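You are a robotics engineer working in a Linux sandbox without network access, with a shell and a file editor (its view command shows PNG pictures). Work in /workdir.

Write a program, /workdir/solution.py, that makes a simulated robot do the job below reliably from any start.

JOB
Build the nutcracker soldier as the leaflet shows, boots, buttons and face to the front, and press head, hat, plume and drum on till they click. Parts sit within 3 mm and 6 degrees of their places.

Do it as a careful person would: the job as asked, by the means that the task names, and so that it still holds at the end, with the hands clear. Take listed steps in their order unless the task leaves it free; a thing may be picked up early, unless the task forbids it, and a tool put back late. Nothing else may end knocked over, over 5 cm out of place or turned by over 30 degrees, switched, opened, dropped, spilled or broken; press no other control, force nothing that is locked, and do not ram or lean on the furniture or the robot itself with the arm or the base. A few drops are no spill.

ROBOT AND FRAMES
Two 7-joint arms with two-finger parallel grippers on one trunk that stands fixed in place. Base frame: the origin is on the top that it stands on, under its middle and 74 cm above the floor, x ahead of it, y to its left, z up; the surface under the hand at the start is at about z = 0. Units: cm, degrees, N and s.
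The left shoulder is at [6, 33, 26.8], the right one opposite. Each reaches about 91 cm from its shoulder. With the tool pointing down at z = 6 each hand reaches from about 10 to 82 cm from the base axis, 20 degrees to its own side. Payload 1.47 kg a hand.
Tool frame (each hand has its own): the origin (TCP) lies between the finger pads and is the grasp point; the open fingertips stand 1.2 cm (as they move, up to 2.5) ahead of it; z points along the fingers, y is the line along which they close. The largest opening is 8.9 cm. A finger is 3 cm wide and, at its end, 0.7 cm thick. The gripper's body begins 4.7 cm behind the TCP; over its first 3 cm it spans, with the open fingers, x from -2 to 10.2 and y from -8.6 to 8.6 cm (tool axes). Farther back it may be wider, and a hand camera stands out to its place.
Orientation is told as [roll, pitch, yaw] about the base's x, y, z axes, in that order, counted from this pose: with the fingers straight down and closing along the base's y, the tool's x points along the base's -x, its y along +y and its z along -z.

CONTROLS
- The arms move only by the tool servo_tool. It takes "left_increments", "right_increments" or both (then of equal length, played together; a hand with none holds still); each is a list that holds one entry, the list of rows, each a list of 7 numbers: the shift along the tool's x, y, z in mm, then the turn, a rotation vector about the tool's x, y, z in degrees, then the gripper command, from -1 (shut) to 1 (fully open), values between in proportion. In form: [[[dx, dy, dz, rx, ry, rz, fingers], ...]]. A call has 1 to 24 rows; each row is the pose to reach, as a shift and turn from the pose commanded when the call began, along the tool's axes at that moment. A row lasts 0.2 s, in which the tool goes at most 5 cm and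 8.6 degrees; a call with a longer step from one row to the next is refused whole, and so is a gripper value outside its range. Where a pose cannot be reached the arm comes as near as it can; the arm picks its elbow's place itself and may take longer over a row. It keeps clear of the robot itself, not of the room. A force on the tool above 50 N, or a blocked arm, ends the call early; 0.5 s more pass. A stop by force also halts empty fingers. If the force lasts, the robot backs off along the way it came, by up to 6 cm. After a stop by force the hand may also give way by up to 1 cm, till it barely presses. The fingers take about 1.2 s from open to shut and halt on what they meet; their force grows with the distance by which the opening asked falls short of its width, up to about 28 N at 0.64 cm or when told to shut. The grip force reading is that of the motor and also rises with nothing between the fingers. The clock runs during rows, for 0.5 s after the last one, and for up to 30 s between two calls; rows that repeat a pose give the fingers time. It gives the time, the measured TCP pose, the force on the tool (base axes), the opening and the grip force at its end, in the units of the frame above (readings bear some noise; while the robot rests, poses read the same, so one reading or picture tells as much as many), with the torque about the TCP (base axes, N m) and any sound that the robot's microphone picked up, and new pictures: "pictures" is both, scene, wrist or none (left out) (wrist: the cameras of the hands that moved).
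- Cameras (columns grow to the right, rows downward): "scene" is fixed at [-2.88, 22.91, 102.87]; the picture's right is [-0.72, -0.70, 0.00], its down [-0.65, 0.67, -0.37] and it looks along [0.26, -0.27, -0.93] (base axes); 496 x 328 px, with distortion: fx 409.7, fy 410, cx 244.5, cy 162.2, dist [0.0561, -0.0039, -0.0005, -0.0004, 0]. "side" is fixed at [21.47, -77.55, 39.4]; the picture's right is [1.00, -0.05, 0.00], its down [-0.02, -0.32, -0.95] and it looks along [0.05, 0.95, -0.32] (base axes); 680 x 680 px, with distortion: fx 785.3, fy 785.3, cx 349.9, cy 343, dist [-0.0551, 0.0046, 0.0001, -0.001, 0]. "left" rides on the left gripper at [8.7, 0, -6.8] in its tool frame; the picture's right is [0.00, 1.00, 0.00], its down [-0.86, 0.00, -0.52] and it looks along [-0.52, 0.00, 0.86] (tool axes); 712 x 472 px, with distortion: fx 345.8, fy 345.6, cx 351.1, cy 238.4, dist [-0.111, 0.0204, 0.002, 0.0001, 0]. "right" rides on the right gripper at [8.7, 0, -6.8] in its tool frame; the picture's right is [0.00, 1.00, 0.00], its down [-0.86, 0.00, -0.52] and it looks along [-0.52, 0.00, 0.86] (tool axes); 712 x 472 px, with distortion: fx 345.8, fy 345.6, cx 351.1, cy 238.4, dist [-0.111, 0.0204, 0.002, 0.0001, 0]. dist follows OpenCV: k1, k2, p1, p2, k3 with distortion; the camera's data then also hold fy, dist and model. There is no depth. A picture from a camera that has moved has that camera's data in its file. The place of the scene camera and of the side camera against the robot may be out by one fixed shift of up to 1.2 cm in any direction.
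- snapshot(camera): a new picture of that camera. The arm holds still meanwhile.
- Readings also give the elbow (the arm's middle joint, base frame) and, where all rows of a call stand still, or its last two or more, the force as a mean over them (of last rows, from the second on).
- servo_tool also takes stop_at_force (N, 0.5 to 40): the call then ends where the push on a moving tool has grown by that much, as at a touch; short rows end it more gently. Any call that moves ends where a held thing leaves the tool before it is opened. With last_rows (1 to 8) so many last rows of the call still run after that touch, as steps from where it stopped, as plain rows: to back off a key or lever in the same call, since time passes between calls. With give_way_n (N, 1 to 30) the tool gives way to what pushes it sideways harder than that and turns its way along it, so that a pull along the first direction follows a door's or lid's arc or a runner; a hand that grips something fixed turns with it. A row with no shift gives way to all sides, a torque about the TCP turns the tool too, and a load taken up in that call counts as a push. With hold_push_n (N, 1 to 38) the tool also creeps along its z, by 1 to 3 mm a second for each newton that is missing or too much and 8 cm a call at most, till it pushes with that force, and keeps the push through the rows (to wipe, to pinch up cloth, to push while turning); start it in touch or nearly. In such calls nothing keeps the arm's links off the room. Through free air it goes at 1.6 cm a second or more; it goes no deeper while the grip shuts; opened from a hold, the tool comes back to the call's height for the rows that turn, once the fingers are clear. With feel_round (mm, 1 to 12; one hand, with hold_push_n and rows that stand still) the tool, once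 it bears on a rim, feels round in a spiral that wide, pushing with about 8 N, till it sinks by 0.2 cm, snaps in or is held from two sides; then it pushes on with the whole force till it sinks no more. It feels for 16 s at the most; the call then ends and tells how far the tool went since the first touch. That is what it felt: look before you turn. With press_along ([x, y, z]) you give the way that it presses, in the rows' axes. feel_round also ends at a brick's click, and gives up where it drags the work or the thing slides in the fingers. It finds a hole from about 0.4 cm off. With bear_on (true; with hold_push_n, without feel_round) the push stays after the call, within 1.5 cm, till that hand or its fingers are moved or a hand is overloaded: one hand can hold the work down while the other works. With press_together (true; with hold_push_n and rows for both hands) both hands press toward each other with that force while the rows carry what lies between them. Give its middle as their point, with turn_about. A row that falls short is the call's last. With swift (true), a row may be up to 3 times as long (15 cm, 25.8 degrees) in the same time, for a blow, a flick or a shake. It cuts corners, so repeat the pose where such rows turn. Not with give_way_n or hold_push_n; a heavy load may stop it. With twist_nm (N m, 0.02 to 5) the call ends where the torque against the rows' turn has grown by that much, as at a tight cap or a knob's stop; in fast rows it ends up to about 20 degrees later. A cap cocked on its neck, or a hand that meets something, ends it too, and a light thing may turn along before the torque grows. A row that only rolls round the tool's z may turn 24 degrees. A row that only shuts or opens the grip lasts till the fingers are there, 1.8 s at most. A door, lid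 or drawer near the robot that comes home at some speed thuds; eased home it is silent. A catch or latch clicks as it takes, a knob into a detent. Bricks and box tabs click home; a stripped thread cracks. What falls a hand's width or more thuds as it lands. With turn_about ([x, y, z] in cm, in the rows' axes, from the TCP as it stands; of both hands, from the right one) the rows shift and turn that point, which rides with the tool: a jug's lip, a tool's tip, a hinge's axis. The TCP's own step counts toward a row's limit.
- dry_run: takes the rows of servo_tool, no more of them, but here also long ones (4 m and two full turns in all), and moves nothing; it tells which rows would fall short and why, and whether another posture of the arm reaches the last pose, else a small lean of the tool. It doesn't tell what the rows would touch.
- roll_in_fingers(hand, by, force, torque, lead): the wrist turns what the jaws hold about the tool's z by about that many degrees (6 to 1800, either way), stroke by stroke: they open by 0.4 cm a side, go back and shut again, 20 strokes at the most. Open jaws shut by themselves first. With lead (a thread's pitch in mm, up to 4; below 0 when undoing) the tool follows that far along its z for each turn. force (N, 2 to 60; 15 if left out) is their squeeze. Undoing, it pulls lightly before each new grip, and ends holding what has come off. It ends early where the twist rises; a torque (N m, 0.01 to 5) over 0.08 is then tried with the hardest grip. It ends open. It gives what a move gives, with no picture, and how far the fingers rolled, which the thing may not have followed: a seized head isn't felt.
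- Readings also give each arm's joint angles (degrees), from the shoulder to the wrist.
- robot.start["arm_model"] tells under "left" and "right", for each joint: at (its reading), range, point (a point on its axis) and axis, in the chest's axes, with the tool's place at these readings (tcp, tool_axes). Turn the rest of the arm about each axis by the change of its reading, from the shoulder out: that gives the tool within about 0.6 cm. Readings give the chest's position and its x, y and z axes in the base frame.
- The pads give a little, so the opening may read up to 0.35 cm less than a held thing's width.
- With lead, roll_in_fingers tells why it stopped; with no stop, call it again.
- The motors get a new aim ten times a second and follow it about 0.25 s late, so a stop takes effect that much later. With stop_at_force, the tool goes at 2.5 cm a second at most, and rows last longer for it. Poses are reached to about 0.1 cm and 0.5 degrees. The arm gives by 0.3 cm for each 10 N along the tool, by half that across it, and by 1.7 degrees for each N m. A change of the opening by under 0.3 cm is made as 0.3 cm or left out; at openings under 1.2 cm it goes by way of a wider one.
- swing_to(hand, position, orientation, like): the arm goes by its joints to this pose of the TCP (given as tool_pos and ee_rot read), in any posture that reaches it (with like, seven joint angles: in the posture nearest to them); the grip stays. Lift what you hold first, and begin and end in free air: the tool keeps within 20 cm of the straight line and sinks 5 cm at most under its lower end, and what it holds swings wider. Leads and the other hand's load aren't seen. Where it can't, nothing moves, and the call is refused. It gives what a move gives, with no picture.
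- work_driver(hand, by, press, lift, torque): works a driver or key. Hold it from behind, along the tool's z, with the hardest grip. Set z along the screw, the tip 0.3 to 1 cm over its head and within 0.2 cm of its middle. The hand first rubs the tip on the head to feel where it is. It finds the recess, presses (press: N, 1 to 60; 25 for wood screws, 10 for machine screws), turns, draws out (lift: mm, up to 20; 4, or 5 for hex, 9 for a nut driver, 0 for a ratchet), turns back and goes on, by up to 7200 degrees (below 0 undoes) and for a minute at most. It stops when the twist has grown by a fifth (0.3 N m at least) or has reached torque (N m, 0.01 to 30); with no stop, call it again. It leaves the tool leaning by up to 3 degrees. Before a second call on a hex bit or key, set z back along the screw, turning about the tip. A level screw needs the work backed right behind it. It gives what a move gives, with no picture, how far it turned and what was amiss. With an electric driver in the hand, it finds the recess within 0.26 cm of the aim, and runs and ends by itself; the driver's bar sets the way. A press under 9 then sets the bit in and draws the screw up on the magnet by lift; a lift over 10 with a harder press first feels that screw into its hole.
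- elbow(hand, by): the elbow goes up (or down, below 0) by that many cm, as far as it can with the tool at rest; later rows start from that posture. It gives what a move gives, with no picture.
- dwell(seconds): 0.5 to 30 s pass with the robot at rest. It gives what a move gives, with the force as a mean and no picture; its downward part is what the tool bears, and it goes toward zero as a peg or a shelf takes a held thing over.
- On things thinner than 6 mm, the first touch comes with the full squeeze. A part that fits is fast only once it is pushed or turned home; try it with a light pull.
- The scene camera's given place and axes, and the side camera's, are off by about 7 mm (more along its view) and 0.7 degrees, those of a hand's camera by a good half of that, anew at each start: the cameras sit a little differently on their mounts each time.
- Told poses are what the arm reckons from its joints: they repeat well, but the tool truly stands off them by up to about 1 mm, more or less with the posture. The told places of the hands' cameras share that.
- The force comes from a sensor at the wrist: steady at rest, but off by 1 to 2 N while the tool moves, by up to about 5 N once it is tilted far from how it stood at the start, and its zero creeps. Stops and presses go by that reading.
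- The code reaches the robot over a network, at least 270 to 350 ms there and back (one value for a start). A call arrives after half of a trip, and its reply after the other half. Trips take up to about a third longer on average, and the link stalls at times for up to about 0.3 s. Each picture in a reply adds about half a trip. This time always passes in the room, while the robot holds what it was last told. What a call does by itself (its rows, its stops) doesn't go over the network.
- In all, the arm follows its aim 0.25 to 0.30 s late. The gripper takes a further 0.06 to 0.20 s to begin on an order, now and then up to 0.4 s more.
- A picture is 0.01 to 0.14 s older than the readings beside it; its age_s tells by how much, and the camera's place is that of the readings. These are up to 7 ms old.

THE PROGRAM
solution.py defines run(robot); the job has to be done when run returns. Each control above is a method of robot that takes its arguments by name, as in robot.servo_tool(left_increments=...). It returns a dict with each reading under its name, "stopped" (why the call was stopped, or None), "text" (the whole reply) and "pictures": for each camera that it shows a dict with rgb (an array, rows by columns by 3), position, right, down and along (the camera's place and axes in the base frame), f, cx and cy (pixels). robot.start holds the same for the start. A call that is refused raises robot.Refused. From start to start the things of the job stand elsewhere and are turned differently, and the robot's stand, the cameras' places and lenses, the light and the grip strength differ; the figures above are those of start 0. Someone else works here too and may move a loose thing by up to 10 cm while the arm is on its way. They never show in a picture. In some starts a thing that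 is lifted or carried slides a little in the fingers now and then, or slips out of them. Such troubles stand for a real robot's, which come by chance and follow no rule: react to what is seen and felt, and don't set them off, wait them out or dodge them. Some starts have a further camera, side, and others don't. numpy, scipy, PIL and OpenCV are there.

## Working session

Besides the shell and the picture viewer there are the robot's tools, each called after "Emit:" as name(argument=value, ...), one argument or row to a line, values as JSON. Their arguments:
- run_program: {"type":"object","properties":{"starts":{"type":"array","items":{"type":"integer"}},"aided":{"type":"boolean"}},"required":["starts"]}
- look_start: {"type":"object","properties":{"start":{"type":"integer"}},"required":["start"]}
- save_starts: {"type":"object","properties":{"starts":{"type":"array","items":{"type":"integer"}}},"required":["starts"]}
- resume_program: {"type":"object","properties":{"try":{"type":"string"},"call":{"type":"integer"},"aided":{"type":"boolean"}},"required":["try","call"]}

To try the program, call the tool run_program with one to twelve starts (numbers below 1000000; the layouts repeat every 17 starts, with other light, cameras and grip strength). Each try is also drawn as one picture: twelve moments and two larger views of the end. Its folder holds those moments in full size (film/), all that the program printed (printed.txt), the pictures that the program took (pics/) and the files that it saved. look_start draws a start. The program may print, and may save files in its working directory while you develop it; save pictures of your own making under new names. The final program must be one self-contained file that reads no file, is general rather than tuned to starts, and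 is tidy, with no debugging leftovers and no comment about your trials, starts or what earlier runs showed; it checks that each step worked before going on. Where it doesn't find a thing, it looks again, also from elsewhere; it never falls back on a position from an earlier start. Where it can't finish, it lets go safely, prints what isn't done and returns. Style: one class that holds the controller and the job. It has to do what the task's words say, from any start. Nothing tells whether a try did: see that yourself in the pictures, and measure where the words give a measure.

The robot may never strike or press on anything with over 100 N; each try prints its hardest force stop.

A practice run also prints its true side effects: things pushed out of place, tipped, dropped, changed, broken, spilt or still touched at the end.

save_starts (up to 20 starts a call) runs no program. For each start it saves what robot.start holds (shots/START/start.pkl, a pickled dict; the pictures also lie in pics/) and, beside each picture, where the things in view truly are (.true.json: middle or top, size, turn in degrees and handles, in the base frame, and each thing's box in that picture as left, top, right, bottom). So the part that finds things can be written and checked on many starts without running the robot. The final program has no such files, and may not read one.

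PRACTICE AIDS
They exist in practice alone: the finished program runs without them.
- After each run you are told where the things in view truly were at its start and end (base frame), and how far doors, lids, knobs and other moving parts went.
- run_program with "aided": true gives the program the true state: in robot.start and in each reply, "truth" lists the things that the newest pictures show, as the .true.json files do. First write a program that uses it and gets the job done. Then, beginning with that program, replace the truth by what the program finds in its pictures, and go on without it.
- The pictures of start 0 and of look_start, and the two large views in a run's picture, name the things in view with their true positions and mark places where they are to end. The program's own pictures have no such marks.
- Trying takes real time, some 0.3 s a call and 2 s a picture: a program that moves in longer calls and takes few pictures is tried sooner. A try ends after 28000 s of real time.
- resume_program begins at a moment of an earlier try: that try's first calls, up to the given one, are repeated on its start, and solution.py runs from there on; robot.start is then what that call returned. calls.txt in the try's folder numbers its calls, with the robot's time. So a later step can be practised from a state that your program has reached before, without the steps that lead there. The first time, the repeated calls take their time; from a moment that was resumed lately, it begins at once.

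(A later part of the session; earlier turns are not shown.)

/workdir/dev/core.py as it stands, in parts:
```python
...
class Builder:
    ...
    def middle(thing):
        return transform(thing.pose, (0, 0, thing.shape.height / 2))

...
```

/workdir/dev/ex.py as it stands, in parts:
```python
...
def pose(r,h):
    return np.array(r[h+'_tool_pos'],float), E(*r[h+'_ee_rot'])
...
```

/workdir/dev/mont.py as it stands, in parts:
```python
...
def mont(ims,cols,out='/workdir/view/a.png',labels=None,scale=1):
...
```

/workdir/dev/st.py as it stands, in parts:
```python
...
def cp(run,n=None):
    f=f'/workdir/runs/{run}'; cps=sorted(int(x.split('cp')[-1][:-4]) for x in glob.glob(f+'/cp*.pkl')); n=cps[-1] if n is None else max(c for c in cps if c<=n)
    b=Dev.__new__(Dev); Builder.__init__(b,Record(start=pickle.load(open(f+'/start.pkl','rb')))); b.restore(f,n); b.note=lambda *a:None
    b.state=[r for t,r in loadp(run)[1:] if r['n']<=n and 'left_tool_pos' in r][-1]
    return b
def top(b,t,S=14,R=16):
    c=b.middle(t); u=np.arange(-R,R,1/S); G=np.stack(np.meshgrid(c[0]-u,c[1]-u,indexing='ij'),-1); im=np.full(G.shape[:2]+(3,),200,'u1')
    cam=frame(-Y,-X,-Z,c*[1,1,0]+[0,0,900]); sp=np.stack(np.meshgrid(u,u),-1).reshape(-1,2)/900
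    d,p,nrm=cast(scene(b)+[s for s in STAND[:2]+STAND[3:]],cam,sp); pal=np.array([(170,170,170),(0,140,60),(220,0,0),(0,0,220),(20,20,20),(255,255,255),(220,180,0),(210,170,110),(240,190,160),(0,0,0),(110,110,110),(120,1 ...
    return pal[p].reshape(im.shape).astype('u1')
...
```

Emit:
run_program(
  starts=[109,106,1000,1001,1002,1003,1004,1005,1006,1007],
  aided=true,
)

```text
start 109: the program ran to its end; ended at 1042 s after 332 calls; force stops 0; side effects: none; picture: runs/024_start109/film.png
truly, at the start (base frame, cm): nutcracker plinth middle [32.6, -1.9, 1.6], turned -59.0 degrees; booted leg middle [53.6, 24.4, 1.5], turned -86.0 degrees; booted leg middle [41.9, 12.5, 4.8], turned 40.0 degrees; soldier coat middle [11.5, -20.6, 3.9], turned 179.0 degrees; soldier arm middle [22.7, 13.2, 3.7], turned -65.0 degrees; soldier arm middle [19.9, 4.5, 3.7], turned -151.0 degrees; gilt staff middle [42.2, 24.7, 8.3], turned -81.0 degrees; soldier head middle [20.8, -21.1, 1.9], turned 167.0 degrees; soldier hat middle [42.6, -15.8, 1.9], turned -72.0 degrees; hat plume middle [41.1, 30.5, 3.2], turned -81.0 degrees; toy drum middle [34.4, -21.1, 1.4], turned 66.0 degrees; nutcracker leaflet middle [58.8, -4.6, 13.3], turned -91.0 degrees; drying rack middle [34.7, 26.4, 1.2], turned -81.0 degrees; art brush middle [39.0, 48.2, 12.6], turned -72.0 degrees; art brush middle [40.0, 48.8, 12.6], turned -40.0 degrees; art brush middle [40.5, 50.5, 12.6], turned 8.0 degrees
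truly, at the end (base frame, cm): nutcracker plinth middle [32.7, -1.8, 1.6], turned -59.0 degrees; booted leg middle [33.6, -2.8, 5.3], turned -58.0 degrees; booted leg middle [32.3, -0.6, 5.3], turned -59.0 degrees; soldier coat middle [33.4, -1.4, 12.7], turned -58.0 degrees; soldier arm middle [31.9, 0.9, 11.6], turned 122.0 degrees; soldier arm middle [34.9, -3.7, 11.6], turned -57.0 degrees; gilt staff middle [28.8, 2.3, 8.2], turned 121.0 degrees; soldier head middle [33.2, -1.6, 17.8], turned -58.0 degrees; soldier hat middle [33.4, -1.4, 20.9], turned -115.0 degrees; hat plume middle [33.4, -1.4, 23.6], turned 151.0 degrees; toy drum middle [32.6, -7.0, 3.2], turned 97.0 degrees
The soldier is built.
real 1108 cpu 146 mem 218

start 106: the program ran to its end; ended at 1318 s after 419 calls; force stops 0; side effects: none; picture: runs/024_start106/film.png
truly, at the start (base frame, cm): nutcracker plinth middle [31.6, -3.6, 1.6], turned -79.0 degrees; booted leg middle [26.4, 11.3, 1.0], turned 36.0 degrees; booted leg middle [18.1, -10.6, 4.8], turned -72.0 degrees; soldier coat middle [5.6, -10.5, 3.9], turned 127.0 degrees; soldier arm middle [20.3, 35.3, 3.7], turned 57.0 degrees; soldier arm middle [11.2, 20.7, 3.7], turned -139.0 degrees; gilt staff middle [34.3, 21.2, 8.3], turned -85.0 degrees; soldier head middle [13.4, -21.9, 2.6], turned -58.0 degrees; soldier hat middle [29.8, -16.7, 1.9], turned -145.0 degrees; hat plume middle [33.7, 27.1, 3.2], turned -85.0 degrees; toy drum middle [26.1, -31.9, 1.4], turned -174.0 degrees; nutcracker leaflet middle [52.3, -3.5, 13.3], turned -98.0 degrees; drying rack middle [27.0, 23.5, 1.2], turned -85.0 degrees; art brush middle [34.0, 48.2, 12.6], turned -72.0 degrees; art brush middle [35.0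, 48.8, 12.6], turned -40.0 degrees; art brush middle [35.5, 50.5, 12.6], turned 8.0 degrees
truly, at the end (base frame, cm): nutcracker plinth middle [31.6, -3.9, 1.6], turned -78.0 degrees; booted leg middle [31.7, -2.6, 5.3], turned -76.0 degrees; booted leg middle [32.2, -5.0, 5.3], turned -79.0 degrees; soldier coat middle [32.5, -3.7, 12.7], turned -78.0 degrees; soldier arm middle [33.1, -6.3, 11.6], turned -78.0 degrees; soldier arm middle [32.0, -1.0, 11.6], turned 102.0 degrees; gilt staff middle [29.3, 1.4, 8.2], turned 179.0 degrees; soldier head middle [32.2, -3.7, 17.8], turned -78.0 degrees; soldier hat middle [32.5, -3.7, 20.9], turned 77.0 degrees; hat plume middle [32.5, -3.7, 23.6], turned -166.0 degrees; toy drum middle [29.8, -8.6, 3.2], turned -73.0 degrees
The soldier is built.
real 1420 cpu 181 mem 273

start 1000: the program ran to its end; ended at 2206 s after 690 calls; force stops 0; side effects: none; picture: runs/024_start1000/film.png
truly, at the start (base frame, cm): nutcracker plinth middle [35.3, 14.5, 1.6], turned 93.0 degrees; booted leg middle [53.7, 33.4, 1.1], turned -3.0 degrees; booted leg middle [24.4, 32.6, 4.8], turned 16.0 degrees; soldier coat middle [31.1, -22.8, 3.9], turned -101.0 degrees; soldier arm middle [19.9, 12.3, 3.7], turned -112.0 degrees; soldier arm middle [48.0, 22.3, 3.7], turned 29.0 degrees; gilt staff middle [35.7, 35.7, 8.3], turned -100.0 degrees; soldier head middle [30.7, -11.3, 1.9], turned -165.0 degrees; soldier hat middle [48.0, 4.4, 1.9], turned -155.0 degrees; hat plume middle [36.6, 41.6, 3.2], turned -100.0 degrees; toy drum middle [46.9, -13.6, 1.4], turned -107.0 degrees; art brush middle [44.0, 63.2, 12.6], turned -72.0 degrees; art brush middle [45.0, 63.8, 12.6], turned -40.0 degrees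; art brush middle [45.5, 65.5, 12.6], turned 8.0 degrees; nutcracker leaflet middle [65.4, 10.7, 13.3], turned -90.0 degrees; art brush middle [44.8, 66.5, 12.5], turned 5.0 degrees
truly, at the end (base frame, cm): nutcracker plinth middle [35.5, 14.7, 1.6], turned 94.0 degrees; booted leg middle [35.4, 13.4, 5.3], turned 95.0 degrees; booted leg middle [35.2, 15.9, 5.3], turned 95.0 degrees; soldier coat middle [34.7, 14.6, 12.7], turned 93.0 degrees; soldier arm middle [34.5, 17.2, 11.6], turned 93.0 degrees; soldier arm middle [34.9, 11.9, 11.6], turned -87.0 degrees; gilt staff middle [37.1, 9.2, 8.2], turned 170.0 degrees; soldier head middle [35.0, 14.6, 17.8], turned 93.0 degrees; soldier hat middle [34.7, 14.6, 20.9], turned -141.0 degrees; hat plume middle [34.7, 14.6, 23.6], turned 37.0 degrees; toy drum middle [38.0, 19.2, 3.2], turned -99.0 degrees
The soldier is built.
real 2614 cpu 381 mem 303

start 1001: the program ran to its end; ended at 1067 s after 328 calls; force stops 0; side effects: none; picture: runs/024_start1001/film.png
truly, at the start (base frame, cm): nutcracker plinth middle [44.2, 13.6, 1.6], turned 70.0 degrees; booted leg middle [15.2, 44.2, 1.1], turned -100.0 degrees; booted leg middle [34.3, 49.0, 4.8], turned 25.0 degrees; soldier coat middle [12.2, -0.4, 3.9], turned 75.0 degrees; soldier arm middle [28.7, 16.2, 3.7], turned 5.0 degrees; soldier arm middle [50.6, 25.9, 3.7], turned 162.0 degrees; gilt staff middle [48.8, 35.8, 8.3], turned -98.0 degrees; soldier head middle [31.1, -12.7, 1.9], turned -13.0 degrees; soldier hat middle [48.2, -4.2, 1.9], turned 110.0 degrees; hat plume middle [49.5, 41.7, 3.2], turned -98.0 degrees; toy drum middle [39.1, -10.7, 1.4], turned -60.0 degrees; drying rack middle [42.2, 39.7, 1.2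], turned -98.0 degrees; nutcracker leaflet middle [65.2, 18.8, 13.3], turned -89.0 degrees; art brush middle [44.0, 63.2, 12.6], turned -72.0 degrees; art brush middle [45.0, 63.8, 12.6], turned -40.0 degrees; art brush middle [45.5, 65.5, 12.6], turned 8.0 degrees
truly, at the end (base frame, cm): nutcracker plinth middle [44.2, 13.5, 1.6], turned 70.0 degrees; booted leg middle [43.5, 12.4, 5.3], turned 68.0 degrees; booted leg middle [44.4, 14.7, 5.3], turned 70.0 degrees; soldier coat middle [43.5, 13.7, 12.7], turned 70.0 degrees; soldier arm middle [42.5, 11.2, 11.6], turned -110.0 degrees; soldier arm middle [44.5, 16.3, 11.6], turned 69.0 degrees; gilt staff middle [43.4, 7.8, 8.2], turned 67.0 degrees; soldier head middle [43.7, 13.6, 17.8], turned 70.0 degrees; soldier hat middle [43.5, 13.7, 20.9], turned 89.0 degrees; hat plume middle [43.5, 13.7, 23.6], turned 23.0 degrees; toy drum middle [48.3, 16.5, 3.2], turned 11.0 degrees
The soldier is built.
real 1103 cpu 154 mem 268

start 1002: the program ran to its end; ended at 1480 s after 380 calls; force stops 0; side effects: none; picture: runs/024_start1002/film.png
truly, at the start (base frame, cm): nutcracker plinth middle [20.3, -2.7, 1.6], turned 157.0 degrees; booted leg middle [19.6, 13.9, 1.0], turned -1.0 degrees; booted leg middle [35.7, 35.7, 1.0], turned 161.0 degrees; soldier coat middle [11.7, 12.1, 3.9], turned -93.0 degrees; soldier arm middle [5.0, 14.3, 3.7], turned -119.0 degrees; soldier arm middle [48.1, 31.7, 3.7], turned 125.0 degrees; gilt staff middle [34.1, 21.1, 8.3], turned -98.0 degrees; soldier head middle [24.5, -14.8, 2.6], turned -125.0 degrees; soldier hat middle [35.3, -10.9, 1.9], turned -75.0 degrees; hat plume middle [34.8, 27.0, 3.2], turned -98.0 degrees; toy drum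 middle [19.5, -22.2, 1.4], turned -113.0 degrees; nutcracker leaflet middle [52.2, 5.2, 13.3], turned -84.0 degrees; drying rack middle [27.4, 24.9, 1.2], turned -98.0 degrees; art brush middle [34.0, 53.2, 12.6], turned -72.0 degrees; art brush middle [35.0, 53.8, 12.6], turned -40.0 degrees; art brush middle [35.5, 55.5, 12.6], turned 8.0 degrees
truly, at the end (base frame, cm): nutcracker plinth middle [20.3, -2.6, 1.6], turned 157.0 degrees; booted leg middle [19.1, -2.4, 5.3], turned 158.0 degrees; booted leg middle [21.4, -3.4, 5.3], turned 158.0 degrees; soldier coat middle [20.0, -3.4, 12.7], turned 157.0 degrees; soldier arm middle [17.6, -2.3, 11.6], turned 157.0 degrees; soldier arm middle [39.3, 24.2, 0.8], turned -19.0 degrees; gilt staff middle [33.9, 21.0, 8.3], turned -99.0 degrees; soldier head middle [24.5, -14.8, 2.6], turned -125.0 degrees; soldier hat middle [35.3, -10.9, 1.9], turned -75.0 degrees; hat plume middle [34.5, 26.8, 3.2], turned -99.0 degrees; toy drum middle [19.5, -22.2, 1.4], turned -113.0 degrees
Not done: staff, plume, hat, drum, head, other arm
real 1966 cpu 621 mem 299

start 1003: the program ran to its end; ended at 2644 s after 771 calls; force stops 1, the hardest at 50 N; side effects: none; picture: runs/024_start1003/film.png
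truly, at the start (base frame, cm): nutcracker plinth middle [27.9, 0.7, 1.6], turned -99.0 degrees; booted leg middle [27.8, 38.4, 1.1], turned 180.0 degrees; booted leg middle [21.4, 11.7, 4.8], turned -87.0 degrees; soldier coat middle [13.2, -0.2, 3.9], turned -19.0 degrees; soldier arm middle [4.2, 7.6, 3.7], turned 60.0 degrees; soldier arm middle [20.4, 35.2, 0.7], turned -81.0 degrees; gilt staff middle [28.7, 19.1, 8.3], turned -90.0 degrees; soldier head middle [18.4, -24.3, 2.6], turned -114.0 degrees; soldier hat middle [13.3, -13.8, 1.9], turned -120.0 degrees; hat plume middle [28.5, 25.0, 3.2], turned -90.0 degrees; toy drum middle [35.1, -27.6, 1.4], turned -72.0 degrees; nutcracker leaflet middle [50.3, 3.5, 13.3], turned -91.0 degrees; drying rack middle [21.5, 22.0, 1.2], turned -90.0 degrees; art brush middle [29.0, 48.2, 12.6], turned -72.0 degrees; art brush middle [30.0, 48.8, 12.6], turned -40.0 degrees; art brush middle [30.5, 50.5, 12.6], turned 8.0 degrees
truly, at the end (base frame, cm): nutcracker plinth middle [27.9, 0.8, 1.6], turned -98.0 degrees; booted leg middle [28.0, -0.5, 5.3], turned -100.0 degrees; booted leg middle [28.4, 2.0, 5.3], turned -99.0 degrees; soldier coat middle [28.7, 0.6, 12.7], turned -98.0 degrees; soldier arm middle [29.1, 3.4, 11.6], turned 82.0 degrees; soldier arm middle [28.4, -2.0, 11.6], turned -99.0 degrees; gilt staff middle [27.6, 6.5, 8.2], turned 28.0 degrees; soldier head middle [28.4, 0.7, 17.8], turned -97.0 degrees; soldier hat middle [28.7, 0.6, 20.9], turned -126.0 degrees; hat plume middle [28.7, 0.6, 23.6], turned 8.0 degrees; toy drum middle [24.5, -3.1, 3.2], turned -61.0 degrees
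The soldier is built.
real 3248 cpu 689 mem 304

start 1004: the program ran to its end; ended at 480 s after 111 calls; force stops 0; side effects: none; picture: runs/024_start1004/film.png
truly, at the start (base frame, cm): nutcracker plinth middle [38.7, -1.9, 1.6], turned -80.0 degrees; booted leg middle [46.2, 21.0, 1.1], turned 170.0 degrees; booted leg middle [18.6, 22.6, 4.8], turned -32.0 degrees; soldier coat middle [13.8, 5.1, 3.9], turned -91.0 degrees; soldier arm middle [21.7, 6.0, 3.7], turned 104.0 degrees; soldier arm middle [29.1, 38.7, 3.7], turned 48.0 degrees; gilt staff middle [42.2, 25.1, 8.3], turned -88.0 degrees; soldier head middle [25.3, -11.0, 1.9], turned -147.0 degrees; soldier hat middle [40.5, -14.4, 1.9], turned -161.0 degrees; hat plume middle [41.8, 30.9, 3.2], turned -88.0 degrees; toy drum middle [29.6, -22.5, 1.4], turned -117.0 degrees; drying rack middle [34.9, 27.7, 1.2], turned -88.0 degrees; nutcracker leaflet middle [57.6, 7.2, 13.3], turned -89.0 degrees; wood stain tin middle [36.5, -44.0, 5.9], turned -105.0 degrees; art brush middle [39.0, 53.2, 12.6], turned -72.0 degrees; art brush middle [40.0, 53.8, 12.6], turned -40.0 degrees
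truly, at the end (base frame, cm): nutcracker plinth middle [38.8, -2.0, 1.6], turned -80.0 degrees; booted leg middle [43.4, 20.5, 1.0], turned 118.0 degrees; booted leg middle [38.8, -0.7, 5.3], turned -80.0 degrees; soldier coat middle [13.8, 5.1, 3.9], turned -91.0 degrees; soldier arm middle [21.7, 6.0, 3.7], turned 104.0 degrees; soldier arm middle [29.1, 38.7, 3.7], turned 48.0 degrees; gilt staff middle [42.2, 25.1, 8.3], turned -88.0 degrees; soldier head middle [25.3, -11.0, 1.9], turned -147.0 degrees; soldier hat middle [40.5, -14.4, 1.9], turned -161.0 degrees; hat plume middle [41.8, 30.9, 3.2], turned -88.0 degrees; toy drum middle [29.6, -22.5, 1.4], turned -117.0 degrees
Not done: staff, plume, coat, hat, drum, head, other leg, one arm, other arm
real 1587 cpu 678 mem 259

start 1005: the program ran to its end; ended at 1986 s after 600 calls; force stops 0; side effects: none; picture: runs/024_start1005/film.png
truly, at the start (base frame, cm): nutcracker plinth middle [29.4, 5.1, 1.6], turned -149.0 degrees; booted leg middle [26.0, 45.7, 1.1], turned -149.0 degrees; booted leg middle [41.8, 41.3, 4.8], turned 42.0 degrees; soldier coat middle [23.9, -10.2, 3.9], turned -62.0 degrees; soldier arm middle [31.9, 18.0, 3.7], turned 148.0 degrees; soldier arm middle [37.7, 17.7, 3.7], turned 126.0 degrees; gilt staff middle [36.4, 28.6, 8.3], turned -82.0 degrees; soldier head middle [19.0, -18.7, 1.9], turned 132.0 degrees; soldier hat middle [34.8, -7.4, 1.9], turned -107.0 degrees; hat plume middle [35.4, 34.4, 3.2], turned -82.0 degrees; toy drum middle [39.5, -19.7, 1.4], turned -129.0 degrees; nutcracker leaflet middle [59.4, -0.8, 13.3], turned -87.0 degrees; drying rack middle [28.9, 30.5, 1.2], turned -82.0 degrees; wood stain tin middle [36.5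, -39.0, 5.9], turned -105.0 degrees; art brush middle [39.0, 58.2, 12.6], turned -72.0 degrees; art brush middle [40.0, 58.8, 12.6], turned -40.0 degrees
truly, at the end (base frame, cm): nutcracker plinth middle [29.4, 5.0, 1.6], turned -149.0 degrees; booted leg middle [30.6, 5.5, 5.3], turned -149.0 degrees; booted leg middle [28.5, 4.1, 5.3], turned -150.0 degrees; soldier coat middle [29.8, 4.3, 12.7], turned -146.0 degrees; soldier arm middle [27.4, 2.8, 11.6], turned -146.0 degrees; soldier arm middle [32.1, 5.8, 11.6], turned 33.0 degrees; gilt staff middle [36.4, 28.6, 8.3], turned -82.0 degrees; soldier head middle [29.7, 4.6, 17.8], turned -148.0 degrees; soldier hat middle [29.8, 4.3, 20.9], turned -107.0 degrees; hat plume middle [37.5, 32.8, 3.1], turned -111.0 degrees; toy drum middle [39.5, -19.7, 1.4], turned -129.0 degrees; drying rack middle [28.9, 30.5, 1.2], turned -82.0 degrees; art brush middle [39.0, 58.2, 12.6], turned -72.0 degrees; art brush middle [40.0, 58.8, 12.6], turned -40.0 degrees; art brush middle [40.5, 60.5, 12.6], turned 8.0 degrees; art brush middle [39.8, 61.5, 12.5], turned 5.0 degrees
orkdir/dev/core.py", line 2337, in see_through
    self.work_on(thing, seats)
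    ~~~~~~~~~~~~^^^^^^^^^^^^^^
  File "/workdir/dev/core.py", line 2280, in work_on
    self.transfer(thing, seats)
    ~~~~~~~~~~~~~^^^^^^^^^^^^^^
  File "/workdir/dev/core.py", line 2266, in transfer
    plan = self.plan_step(thing, seats)
  File "/workdir/dev/core.py", line 1813, in plan_step
    plans.append(self.plan_transfer(thing, stands))
                 ~~~~~~~~~~~~~~~~~~^^^^^^^^^^^^^^^
  File "/workdir/dev/core.py", line 1755, in plan_transfer
    pairs = np.vstack(pairs)
    return _nx.concatenate(arrs, 0, dtype=dtype, casting=casting)
           ~~~~~~~~~~~~~~~^^^^^^^^^^^^^^^^^^^^^^^^^^^^^^^^^^^^^^^
ValueError: need at least one array to concatenate

real 2624 cpu 417 mem 309

start 1006: the program ran to its end; ended at 1232 s after 381 calls; force stops 0; side effects: none; picture: runs/024_start1006/film.png
truly, at the start (base frame, cm): nutcracker plinth middle [34.3, 11.5, 1.6], turned 119.0 degrees; booted leg middle [45.9, 28.8, 1.1], turned -124.0 degrees; booted leg middle [29.0, 27.7, 4.8], turned 74.0 degrees; soldier coat middle [19.9, -18.1, 3.9], turned -44.0 degrees; soldier arm middle [46.7, 51.1, 3.7], turned 119.0 degrees; soldier arm middle [48.4, 45.0, 3.7], turned -19.0 degrees; gilt staff middle [41.8, 35.6, 8.3], turned -91.0 degrees; soldier head middle [25.2, -5.8, 1.9], turned 70.0 degrees; soldier hat middle [42.6, -3.8, 1.9], turned 138.0 degrees; hat plume middle [41.8, 41.5, 3.2], turned -91.0 degrees; toy drum middle [35.9, -16.7, 1.4], turned 6.0 degrees; art brush middle [44.0, 63.2, 12.6], turned -72.0 degrees; art brush middle [45.0, 63.8, 12.6], turned -40.0 degrees; art brush middle [45.5, 65.5, 12.6], turned 8.0 degrees; art brush middle [44.8, 66.5, 12.5], turned 5.0 degrees; nutcracker leaflet middle [64.1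, 15.8, 13.3], turned -90.0 degrees
truly, at the end (base frame, cm): nutcracker plinth middle [34.4, 11.3, 1.6], turned 119.0 degrees; booted leg middle [34.7, 10.0, 5.3], turned 122.0 degrees; booted leg middle [33.5, 12.2, 5.3], turned 120.0 degrees; soldier coat middle [33.7, 10.9, 12.7], turned 119.0 degrees; soldier arm middle [34.9, 8.4, 11.6], turned -62.0 degrees; soldier arm middle [32.3, 13.3, 11.6], turned 120.0 degrees; gilt staff middle [38.2, 6.9, 8.2], turned 12.0 degrees; soldier head middle [33.9, 11.0, 17.8], turned 120.0 degrees; soldier hat middle [33.7, 10.9, 20.9], turned 32.0 degrees; hat plume middle [33.7, 10.9, 23.6], turned 29.0 degrees; toy drum middle [34.7, 16.4, 3.2], turned 66.0 degrees
The soldier is built.
real 1397 cpu 201 mem 234

start 1007: the program ran to its end; ended at 1157 s after 371 calls; force stops 0; side effects: none; picture: runs/024_start1007/film.png
truly, at the start (base frame, cm): nutcracker plinth middle [31.6, -3.6, 1.6], turned -79.0 degrees; booted leg middle [26.4, 11.3, 1.0], turned 36.0 degrees; booted leg middle [18.1, -10.6, 4.8], turned -72.0 degrees; soldier coat middle [5.6, -10.5, 3.9], turned 127.0 degrees; soldier arm middle [20.3, 35.3, 3.7], turned 57.0 degrees; soldier arm middle [11.2, 20.7, 3.7], turned -139.0 degrees; gilt staff middle [34.3, 21.2, 8.3], turned -85.0 degrees; soldier head middle [13.4, -21.9, 2.6], turned -58.0 degrees; soldier hat middle [29.8, -16.7, 1.9], turned -145.0 degrees; hat plume middle [33.7, 27.1, 3.2], turned -85.0 degrees; toy drum middle [26.1, -31.9, 1.4], turned -174.0 degrees; nutcracker leaflet middle [52.3, -3.5, 13.3], turned -98.0 degrees; drying rack middle [27.0, 23.5, 1.2], turned -85.0 degrees; art brush middle [34.0, 48.2, 12.6], turned -72.0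 degrees; art brush middle [35.0, 48.8, 12.6], turned -40.0 degrees; wood stain tin middle [31.5, -49.0, 5.9], turned -105.0 degrees
truly, at the end (base frame, cm): nutcracker plinth middle [31.6, -3.9, 1.6], turned -78.0 degrees; booted leg middle [31.6, -2.6, 5.3], turned -76.0 degrees; booted leg middle [32.1, -5.0, 5.3], turned -79.0 degrees; soldier coat middle [32.4, -3.7, 12.7], turned -78.0 degrees; soldier arm middle [33.0, -6.4, 11.6], turned -77.0 degrees; soldier arm middle [31.9, -1.0, 11.6], turned 101.0 degrees; gilt staff middle [29.0, 1.3, 8.2], turned 147.0 degrees; soldier head middle [32.1, -3.8, 17.8], turned -78.0 degrees; soldier hat middle [32.4, -3.7, 20.9], turned -173.0 degrees; hat plume middle [32.4, -3.7, 23.6], turned 179.0 degrees; toy drum middle [29.7, -8.7, 3.2], turned -71.0 degrees
The soldier is built.
real 1249 cpu 168 mem 222
```

```bash
cd /workdir/dev; export OMP_NUM_THREADS=1 OPENBLAS_NUM_THREADS=1; python res.py 024; for s in 1002 1003 1004 1005; do echo == $s; grep -E "INJECT|DROPPED|CAUGHT|SHOVE|closely|plan .* None|reach|failed|gone|SLID|STOP (?!touch)|N" ../runs/024_start$s/notes.txt | grep -v "line \|HEARD" | cut -c1-150 | head -42; done
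```

```text
024_start1000 n690 t2206 {'SLID': 4, 'DROPPED': 9, 'recover': 13, 'put failed': 9, 'gone': 2, 'thud': 6, 'snap': 8} arm[-0.1 -0.  -0. ] y-1 t3
024_start1001 n328 t1067 {'DROPPED': 2, 'recover': 3, 'put failed': 2, 'REFUSED': 3, 'thud': 2, 'snap': 7} leg[-0. -0.  0.] y-2 t0; arm[ 0.1 -0.1 -0. ] y-1 t3; arm[-0.1  0.  -0. ] y0 t2
024_start1002 n380 t1480 {'DROPPED': 2, 'recover': 8, 'put failed': 2, 'thud': 2} arm[ 5.2 -0.  -0. ] y-180 t1; head[ -8.6   9.  -15.2] y78 t0; hat[-17.1   1.  -19. ] y0 t0; plume[ -1.6 -33.4 -20.3] y0 t0; staff[  2.3 -25.8   0.1] y0 t3; drum[-11.2  21.2  -1.8] y0 t0
024_start1003 n771 t2644 {'SLID': 3, 'DROPPED': 6, 'recover': 16, 'put failed': 5, 'take failed': 3, 'REFUSED': 2, 'thud': 4, 'snap': 7} leg[ 0. -0.  0.] y-2 t0; arm[ 0.1  0.1 -0. ] y-1 t2; arm[-0.1  0.  -0. ] y0 t2
024_start1004 n111 t480 {'DROPPED': 2, 'recover': 2, 'put failed': 1} leg[-2.5 -0.1  0. ] y0 t0; coat[-11.3 -24.2  -8.8] y-11 t0; arm[-13.5 -16.3  -7.9] y-176 t0; arm[ -8.2 -16.3  -7.9] y4 t0; head[  6.5 -15.4 -15.8] y-67 t90; hat[ 12.5  -1.3 -19. ] y0 t0; plume[-31.9   7.9 -20.3] y0 t0; staff[-20.5   9.3   0.1] y0 t1; drum[14.3 -9.8 -1.8] y0 t0
024_start1005 n600 t1986 {'SLID': 2, 'DROPPED': 6, 'recover': 11, 'put failed': 7, 'take failed': 1, 'gone': 1, 'thud': 7, 'snap': 4} coat[0.  0.  0.1] y3 t0; arm[0.2 0.1 0. ] y3 t3; arm[-0.1 -0.1  0. ] y2 t1; plume[-21.3 -20.5 -20.4] y0 t90; staff[-12.6 -15.4   0.1] y0 t2; drum[-0.2 29.2 -1.8] y0 t0
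024_start1006 n381 t1231 {'SLID': 2, 'DROPPED': 2, 'recover': 4, 'put failed': 2, 'gone': 1, 'REFUSED': 2, 'thud': 2, 'snap': 8} leg[-0.   0.1  0. ] y3 t0; arm[ 0.1  0.1 -0. ] y1 t2; arm[-0.1  0.2 -0. ] y-1 t3
024_start1007 n371 t1157 {'DROPPED': 3, 'recover': 4, 'put failed': 3, 'take failed': 2, 'snap': 8} leg[-0. -0.  0.] y2 t0; arm[ 0.1  0.  -0. ] y1 t3; arm[-0.1  0.1 -0. ] y-1 t2; staff[-0.  -0.3 -0. ] y0 t1
024_start106 n419 t1318 {'SLID': 2, 'DROPPED': 1, 'recover': 3, 'put failed': 2, 'take failed': 2, 'thud': 1, 'snap': 8} leg[-0.   0.1  0. ] y2 t0; arm[ 0.   0.2 -0. ] y0 t2; arm[-0.1  0.2 -0. ] y0 t3
024_start109 n332 t1042 {'recover': 1, 'snap': 7} arm[ 0.1  0.1 -0. ] y2 t2; arm[-0.1 -0.1 -0. ] y1 t2
== 1002
61 231 other leg plan 1.6 right None 9.2 [  1.98   0.01   4.87   0.14 -75.     0.18]
86 339 other leg closely other leg True 3 [33.26  9.26  1.05] 90
140 502 coat INJECT coat [11.73 12.07  7.85] z 16
142 508 coat DROPPED coat
142 508 coat put failed
200 673 other arm INJECT other arm [47.69 32.46  7.78] z 23
202 679 other arm DROPPED other arm
202 679 other arm put failed
215 729 other arm closely other arm True 3 [44.78 27.3   1.02] 87
217 736 other arm plan 1.6 None
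217 736 other arm plan 0.7 None
217 736 other arm reach other arm 19 left 7.7 408
221 772 other arm SHOVE other arm [44.78 27.27  1.03] [1.46 0.42 0.  ]
238 826 other arm closely other arm True 3 [45.2  27.16  1.02] 87
240 834 other arm plan 1.6 None
240 834 other arm plan 0.7 None
240 834 other arm reach other arm 16 left 8.2 4696
244 876 other arm SHOVE other arm [45.17 27.19  1.06] [-5.05  0.04  0.07]
257 928 other arm closely other arm True 3 [43.25 26.25  1.01] 87
259 933 other arm plan 1.6 None
259 933 other arm plan 0.7 None
259 933 other arm reach other arm 34 left 7.8 3935
263 973 other arm SHOVE other arm [43.27 26.26  1.05] [-3.9  -1.05  0.08]
276 1022 other arm closely other arm True 3 [41.52 25.54  1.06] 85
278 1029 other arm plan 1.6 None
278 1029 other arm plan 0.7 None
278 1029 other arm reach other arm 32 left 7.2 4319
282 1067 other arm SHOVE other arm [41.54 25.6   1.12] [-2.83 -2.82  0.01]
294 1118 other arm closely other arm False 3 [39.99 23.92  1.06] 85
311 1189 other arm closely other arm False 3 [39.51 22.91  3.71] 165
323 1235 other arm closely other arm False 3 [40.04 23.91  0.93] 88
341 1302 other arm closely other arm False 3 [40.   23.9   1.04] 86
354 1351 other arm closely other arm False 3 [39.51 22.42  3.49] 150
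370 1417 other arm closely other arm True 3 [39.99 23.93  0.95] 88
378 1444 other arm plan 1.6 None
378 1444 other arm plan 0.7 None
378 1444 other arm reach other arm 0 None
378 1444 other arm plan 1.6 None
378 1444 other arm plan 0.7 None
378 1444 other arm reach other arm 0 None
378 1444 other arm plan 1.6 None
378 1444 other arm plan 0.7 None
== 1003
36 172 other leg INJECT other leg [21.85 11.79  8.83] z 13
38 177 other leg DROPPED other leg
38 177 other leg put failed
50 224 other leg closely other leg True 3 [14.94 11.12  1.68] 100
59 270 other leg plan 1.6 right None 9.3 [ -0.01   1.7    2.17  46.58  46.81 -80.68]
82 370 other leg closely other leg True 3 [ 27.92 -17.81   1.66] 100
139 533 one leg plan 1.6 right None 10.9 [  0.48   2.09   2.17  53.3   42.42 -92.32]
145 576 one leg INJECT one leg [27.79 38.6   5.68] z 26
147 582 one leg DROPPED one leg
149 590 one leg put failed
162 639 one leg closely one leg True 3 [30.78 32.43  1.08] 90
166 653 one leg plan 1.6 right None 7.2 [   1.96    0.25    4.87  105.97    6.76 -138.1 ]
188 754 one leg closely one leg True 3 [ 26.14 -15.95   1.09] 90
219 845 coat DROPPED coat
220 848 coat CAUGHT coat 0.82
242 920 coat INJECT coat [41.05 35.85  7.85] z 24
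244 927 coat DROPPED coat
244 927 coat put failed
255 972 coat closely coat True 3 [36.32 23.91  3.85] 0
310 1138 one arm plan 1.6 None
310 1138 one arm plan 0.7 None
310 1138 one arm reach one arm 572 right 1.1 2930
317 1189 one arm SHOVE one arm [20.45 34.39  0.9 ] [-0.56  2.25  0.25]
335 1248 one arm closely one arm True 3 [20.35 35.05  0.92] 91
340 1263 one arm plan 1.6 None
340 1263 one arm plan 0.7 None
340 1263 one arm reach one arm 476 right 1.4 3253
348 1316 one arm SHOVE one arm [20.34 35.05  0.9 ] [-1.64  2.86 -0.04]
355 1336 one arm STOP stopped (left hand): the force on the tool passed its limit at 50 N (t
374 1398 one arm closely one arm True 3 [20.07 37.27  0.89] 90
376 1402 one arm plan 1.6 None
383 1440 one arm take failed 2.26
395 1482 one arm closely one arm True 3 [20.04 37.26  0.89] 90
397 1487 one arm plan 1.6 None
397 1487 one arm plan 0.7 None
397 1487 one arm reach one arm 313 right 2.3 4021
404 1537 one arm SHOVE one arm [19.98 37.31  0.95] [-2.91  1.66  0.  ]
419 1586 one arm closely one arm True 3 [19.82 38.22  0.87] 90
421 1590 one arm plan 1.6 None
421 1590 one arm plan 0.7 None
421 1590 one arm reach one arm 284 right 1.6 7158
429 1642 one arm SHOVE one arm [19.78 38.33  0.98] [-0.02 -4.    0.17]
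== 1004
42 186 one leg INJECT one leg [18.85 23.14  8.87] z 10
44 192 one leg DROPPED one leg
44 192 one leg put failed
55 238 one leg closely one leg True 3 [38.41  7.93  1.93] 75
91 352 other leg plan 1.6 right None 10.5 [  0.49   2.09   2.17  53.46  42.3  -92.6 ]
97 395 other leg DROPPED other leg
107 437 other leg closely other leg True 3 [43.64 20.06  1.07] 90
109 443 other leg plan 1.6 None
109 443 other leg plan 0.7 None
109 443 other leg reach other leg 0 None
109 443 other leg plan 1.6 None
109 443 other leg plan 0.7 None
109 443 other leg reach other leg 0 None
109 443 other leg plan 1.6 None
109 443 other leg plan 0.7 None
109 443 other leg reach other leg 0 None
109 443 other leg plan 1.6 None
109 443 other leg plan 0.7 None
109 443 other leg reach other leg 0 None
109 443 other leg plan 1.6 None
109 443 other leg plan 0.7 None
109 443 other leg reach other leg 0 None
109 443 other leg plan 1.6 None
109 443 other leg plan 0.7 None
109 443 other leg reach other leg 0 None
109 443 other leg plan 1.6 None
109 443 other leg plan 0.7 None
109 443 other leg reach other leg 0 None
109 443 other leg plan 1.6 None
109 443 other leg plan 0.7 None
109 443 other leg reach other leg 0 None
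109 443 other leg plan 1.6 None
109 443 other leg plan 0.7 None
109 443 other leg reach other leg 0 None
109 443 other leg plan 1.6 None
109 443 other leg plan 0.7 None
109 443 other leg reach other leg 0 None
109 443 other leg plan 1.6 None
109 443 other leg plan 0.7 None
109 443 other leg reach other leg 0 None
109 443 other leg plan 1.6 None
109 443 other leg plan 0.7 None
== 1005
45 186 other leg INJECT other leg [25.9  45.81  5.7 ] z 25
47 192 other leg DROPPED other leg
47 192 other leg put failed
63 243 other leg closely other leg True 3 [20.85 44.05  1.04] 90
65 248 other leg plan 1.6 left None 8.9 [-1.98  0.02  5.77  0.45 75.   -0.59]
91 352 other leg closely other leg True 3 [ 31.4  -22.77   1.07] 90
150 536 coat INJECT coat [ 23.97 -10.1    7.86] z 22
152 542 coat DROPPED coat
155 552 coat put failed
196 688 one arm INJECT one arm [31.22 18.35  7.77] z 17
198 693 one arm DROPPED one arm
198 693 one arm put failed
211 740 one arm closely one arm True 3 [34.33 12.17  0.82] 90
213 748 one arm plan 1.6 None
213 748 one arm plan 0.7 None
213 748 one arm reach one arm 16 right 4.7 862
217 790 one arm SHOVE one arm [34.24 12.32  0.88] [3.55 2.06 0.07]
229 837 one arm closely one arm True 3 [35.95 12.74  0.83] 90
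231 845 one arm plan 1.6 None
231 845 one arm plan 0.7 None
231 845 one arm reach one arm 7 right 1.5 2501
236 894 one arm SHOVE one arm [35.93 12.79  0.79] [ 9.26 -9.4  -0.05]
245 939 one arm closely one arm True 3 [44.56  9.64  0.83] 90
257 983 one arm SLID 0.90 65 [-0.07  0.21 -0.25  0.02  0.34  2.79]
330 1194 head INJECT head [ 19.33 -18.79   6.07] z 24
332 1200 head DROPPED head
332 1200 head put failed
351 1260 head closely head True 3 [ 22.98 -35.08   2.26] 89
391 1371 head put failed
419 1455 head take failed 5.56
421 1462 head gone head 0.11214953271028037
432 1505 head closely head False 3 [29.84  4.29 17.68] 0
455 1588 head closely head True 3 [12.74 23.45  2.1 ] 91
490 1694 head SLID 0.92 94 [-0.05  0.02 -0.04  1.42  1.93  2.5 ]
519 1762 head reach head 24 right -0.4 4
524 1774 head press [0.02 0.06 0.02] [ 0.1 -0.9  2.8] None
525 1776 head press [ 0.05  0.02 -0.01] [-0.2 -0.3  4.3] None
526 1777 head press [ 0.    0.04 -0.05] [ 0.2 -0.6  5.8] None
527 1778 head press [ 0.02  0.06 -0.1 ] [-0.3 -1.   7.5] None
528 1780 head press [ 0.03  0.02 -0.18] [-0.3 -0.8  9.7] None
533 1790 other arm reach other arm 81 right 0.3 131
548 1835 hat INJECT hat [34.91 -7.39  5.98] z 24grep: warning: ? at start of expression
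grep: warning: ? at start of expression
grep: warning: ? at start of expression
grep: warning: ? at start of expression
```

```bash
cd /workdir/dev; export OMP_NUM_THREADS=1 OPENBLAS_NUM_THREADS=1; cat > q28.py <<'EOF'
from st import *
ims=[];L=[]
for run,name,n in [('024_start1004','other leg',109),('024_start1003','one arm',310),('024_start1003','one arm',340),('024_start1002','other arm',217),('024_start1002','other arm',378),('024_start1005','one arm',213)]:
    b=cp(run,n); t=b.things[name]; ims.append(top(b,t,13)); L.append(run[4:]+' %d'%n); print(run,n,b.middle(t),t.pose[:3,:3].T.round(2).tolist())
mont(ims,3,labels=L)
EOF
python q28.py; awk '$1>=296 && $1<=360' ../runs/024_start1003/notes.txt | cut -c1-220; sed -n '/^def grasp_choices/,/^def /p' p0b_shapes.py; grep -n "^SLANTS\|^GAPE\|^NARROW\|^RELEASE\|^AZIM" p0*.py
```

```text
024_start1004 109 [43.7  20.05  1.02] [[0.0, -0.01, 1.0], [0.47, -0.88, -0.01], [0.88, 0.47, 0.0]]
024_start1003 310 [20.43 34.39  0.85] [[0.16, -0.97, 0.19], [0.03, -0.19, -0.98], [0.99, 0.16, -0.0]]
024_start1003 340 [20.35 35.05  0.92] [[0.13, -0.89, -0.43], [-0.08, 0.42, -0.9], [0.99, 0.15, -0.01]]
024_start1002 217 [44.78 27.3   1.02] [[0.6, -0.74, 0.31], [-0.15, 0.28, 0.95], [-0.79, -0.61, 0.05]]
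024_start1002 378 [40.09 23.92  0.94] [[0.93, -0.34, 0.15], [-0.13, 0.08, 0.99], [-0.34, -0.94, 0.03]]
024_start1005 213 [34.33 12.17  0.82] [[0.36, 0.25, -0.9], [0.75, 0.5, 0.44], [0.56, -0.83, -0.0]]
296 1102 other arm slide 0.8 1.18 [ 0.26  0.03  0.02 -0.15  1.78 -0.  ] [0.3 0.4 0. ]
297 1104 other arm firm 0.95 57 [ 0.01  0.    0.    0.09 -0.03 -0.05]
297 1104 other arm base [0.94 0.9 ]
297 1104 other arm line True [ 2.07  0.06  0.14 -0.01 -0.1  -0.03] [ 0.01  0.    0.    0.09 -0.03 -0.05]
298 1106 other arm firm 0.96 60 [ 0.01  0.01  0.    0.05 -0.05 -0.03]
298 1106 other arm base [0.94 0.94]
298 1106 other arm line True [ 2.07  0.06  0.03 -0.06 -0.12 -0.01] [ 0.01  0.01  0.    0.05 -0.05 -0.03]
299 1109 other arm slide 1.2 1.13 [-0.03 -0.01  0.    0.05 -0.24 -0.  ] [ 0.4  0.3 -0.1]
300 1111 other arm slide 0.8 0.75 [-0.02  0.01  0.   -0.13 -0.17 -0.  ] [-0.4  0.1  0. ]
301 1113 other arm slide 0.35 0.20 [-0.1   0.01  0.01 -0.08 -0.68 -0.  ] [ 0.2 -0.1  0.1]
302 1115 other arm slide -0.1 0.15 [ 0.11  0.04  0.02 -0.15  0.99  0.  ] [0.  0.6 0.8]
306 1125 other arm audit coat 0.97 [0.1  0.   0.01] t 0.2 s 0.4 0.32
306 1125 other arm audit other arm 0.97 [-0.1  -0.01 -0.  ] t 0.3 s 0.0 0.34
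310 1138 one arm plan 1.6 None
310 1138 one arm plan 0.7 None
310 1138 one arm reach one arm 572 right 1.1 2930
317 1189 one arm STOP touch
317 1189 one arm SHOVE one arm [20.45 34.39  0.9 ] [-0.56  2.25  0.25]
318 1193 one arm recover ['one arm']
327 1220 one arm refind one arm True [20.33 35.09  0.88] 90
335 1248 one arm closely one arm True 3 [20.35 35.05  0.92] 91
335 1248 one arm still lost []
340 1263 one arm plan 1.6 None
340 1263 one arm plan 0.7 None
340 1263 one arm reach one arm 476 right 1.4 3253
348 1316 one arm SHOVE one arm [20.34 35.05  0.9 ] [-1.64  2.86 -0.04]
349 1320 one arm recover ['one arm']
353 1331 one arm REFUSED swing_to it found no way there; nothing moved {'position': array([18.6, 48.8, 32.6]), 'orientation': array([  -0.5,  -11.9, -109.2]), 'like': array([-54.1, -44.3,  -0.6, 135.8,   2.5, 100.1,  16.
355 1336 one arm STOP stopped (left hand): the force on the tool passed its limit at 50 N (t
356 1338 one arm STOP stopped (left hand): the arm was blocked; the commanded pose is now th
357 1339 one arm STOP stopped (left hand): the arm was blocked (hand on something outside); 
358 1341 one arm STOP stopped in row 2 (left hand): the arm was blocked (hand on something o
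def grasp_choices(shape_, pose):
    """Tool poses in a part's frame by slant, azimuth and place on the pads, and their costs.

    The fingers always close across the part's axis. Of a part that lies at this pose, one
    azimuth has them close level.
    """
    tip = fingertip(shape_.width)
    places = np.array([shift(aside, 0, hold) for hold in shape_.holds for aside in np.arange(-1.5, 1.6, 0.15)])
    planar = places @ spins(Y, SLANTS)[:, None] @ TOOL_DOWN @ shift(z=1.2 - tip)
    x, _, z = np.moveaxis(transform(inverse(planar), np.outer(np.arange(*shape_.shaft, 0.1), Z)), -1, 0)
    inside = np.minimum(np.minimum(1.5 - np.abs(x), tip - z), z - tip + 3.8).clip(0, 0.7)
    contact = inside.sum(-1) / 7
    cost = np.where((contact > 0.35) & (inside.max(-1) > 0.38), 1.1 / (contact + 0.05), np.inf)
    body = hand_balls(shape_.width)
    body = body[body[:, 2] < -4]
    cost[(distance_to(shape_.bounds, transform(planar, body[:, :3])) < body[:, 3] - 0.4).any(-1)] = np.inf
    level = np.degrees(np.arctan2(pose[2, 1], pose[2, 0])) if abs(pose[2, 2]) < 0.97 else 0.0
    grasps = spins(Z, AZIMUTHS + (level + 7.5) % 15 - 7.5)[:, None] @ planar[:, None]
    cost = np.repeat(cost[:, None] + np.abs(SLANTS + 5)[:, None, None] / 120, len(AZIMUTHS), 1)
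    proud = shape_.points[np.hypot(*shape_.points[:, :2].T) > shape_.width / 2 + 0.1]
    for some, their_cost in zip(grasps.reshape(-1, *grasps.shape[2:]), cost.reshape(-1, cost.shape[2])):
        x, y, z = np.moveaxis(transform(inverse(some), proud), -1, 0)
        their_cost[((np.abs(x) < 1.8) & (np.abs(y) > shape_.width / 2 + 0.1) & (z < tip + 0.3)).any(-1)] = np.inf
    eye = transform(grasps, CAMERA_MOUNT[:3, 3]) - [0, 0, shape_.holds[0]]
    front, easy = shape_.front
    cost += np.maximum(angle_between(eye, front) - easy, 0) / 30 + np.maximum(35 - angle_between(eye, Z), 0) / 25
    return grasps, cost


def moved_by(poses, steps):
p0b_shapes.py:205:GAPE, NARROW_GAPE, RELEASE = 1.6, 0.7, 1.1
p0b_shapes.py:212:SLANTS = np.arange(-150, 151, 15)
p0b_shapes.py:213:AZIMUTHS = np.arange(0, 360, 15)
```

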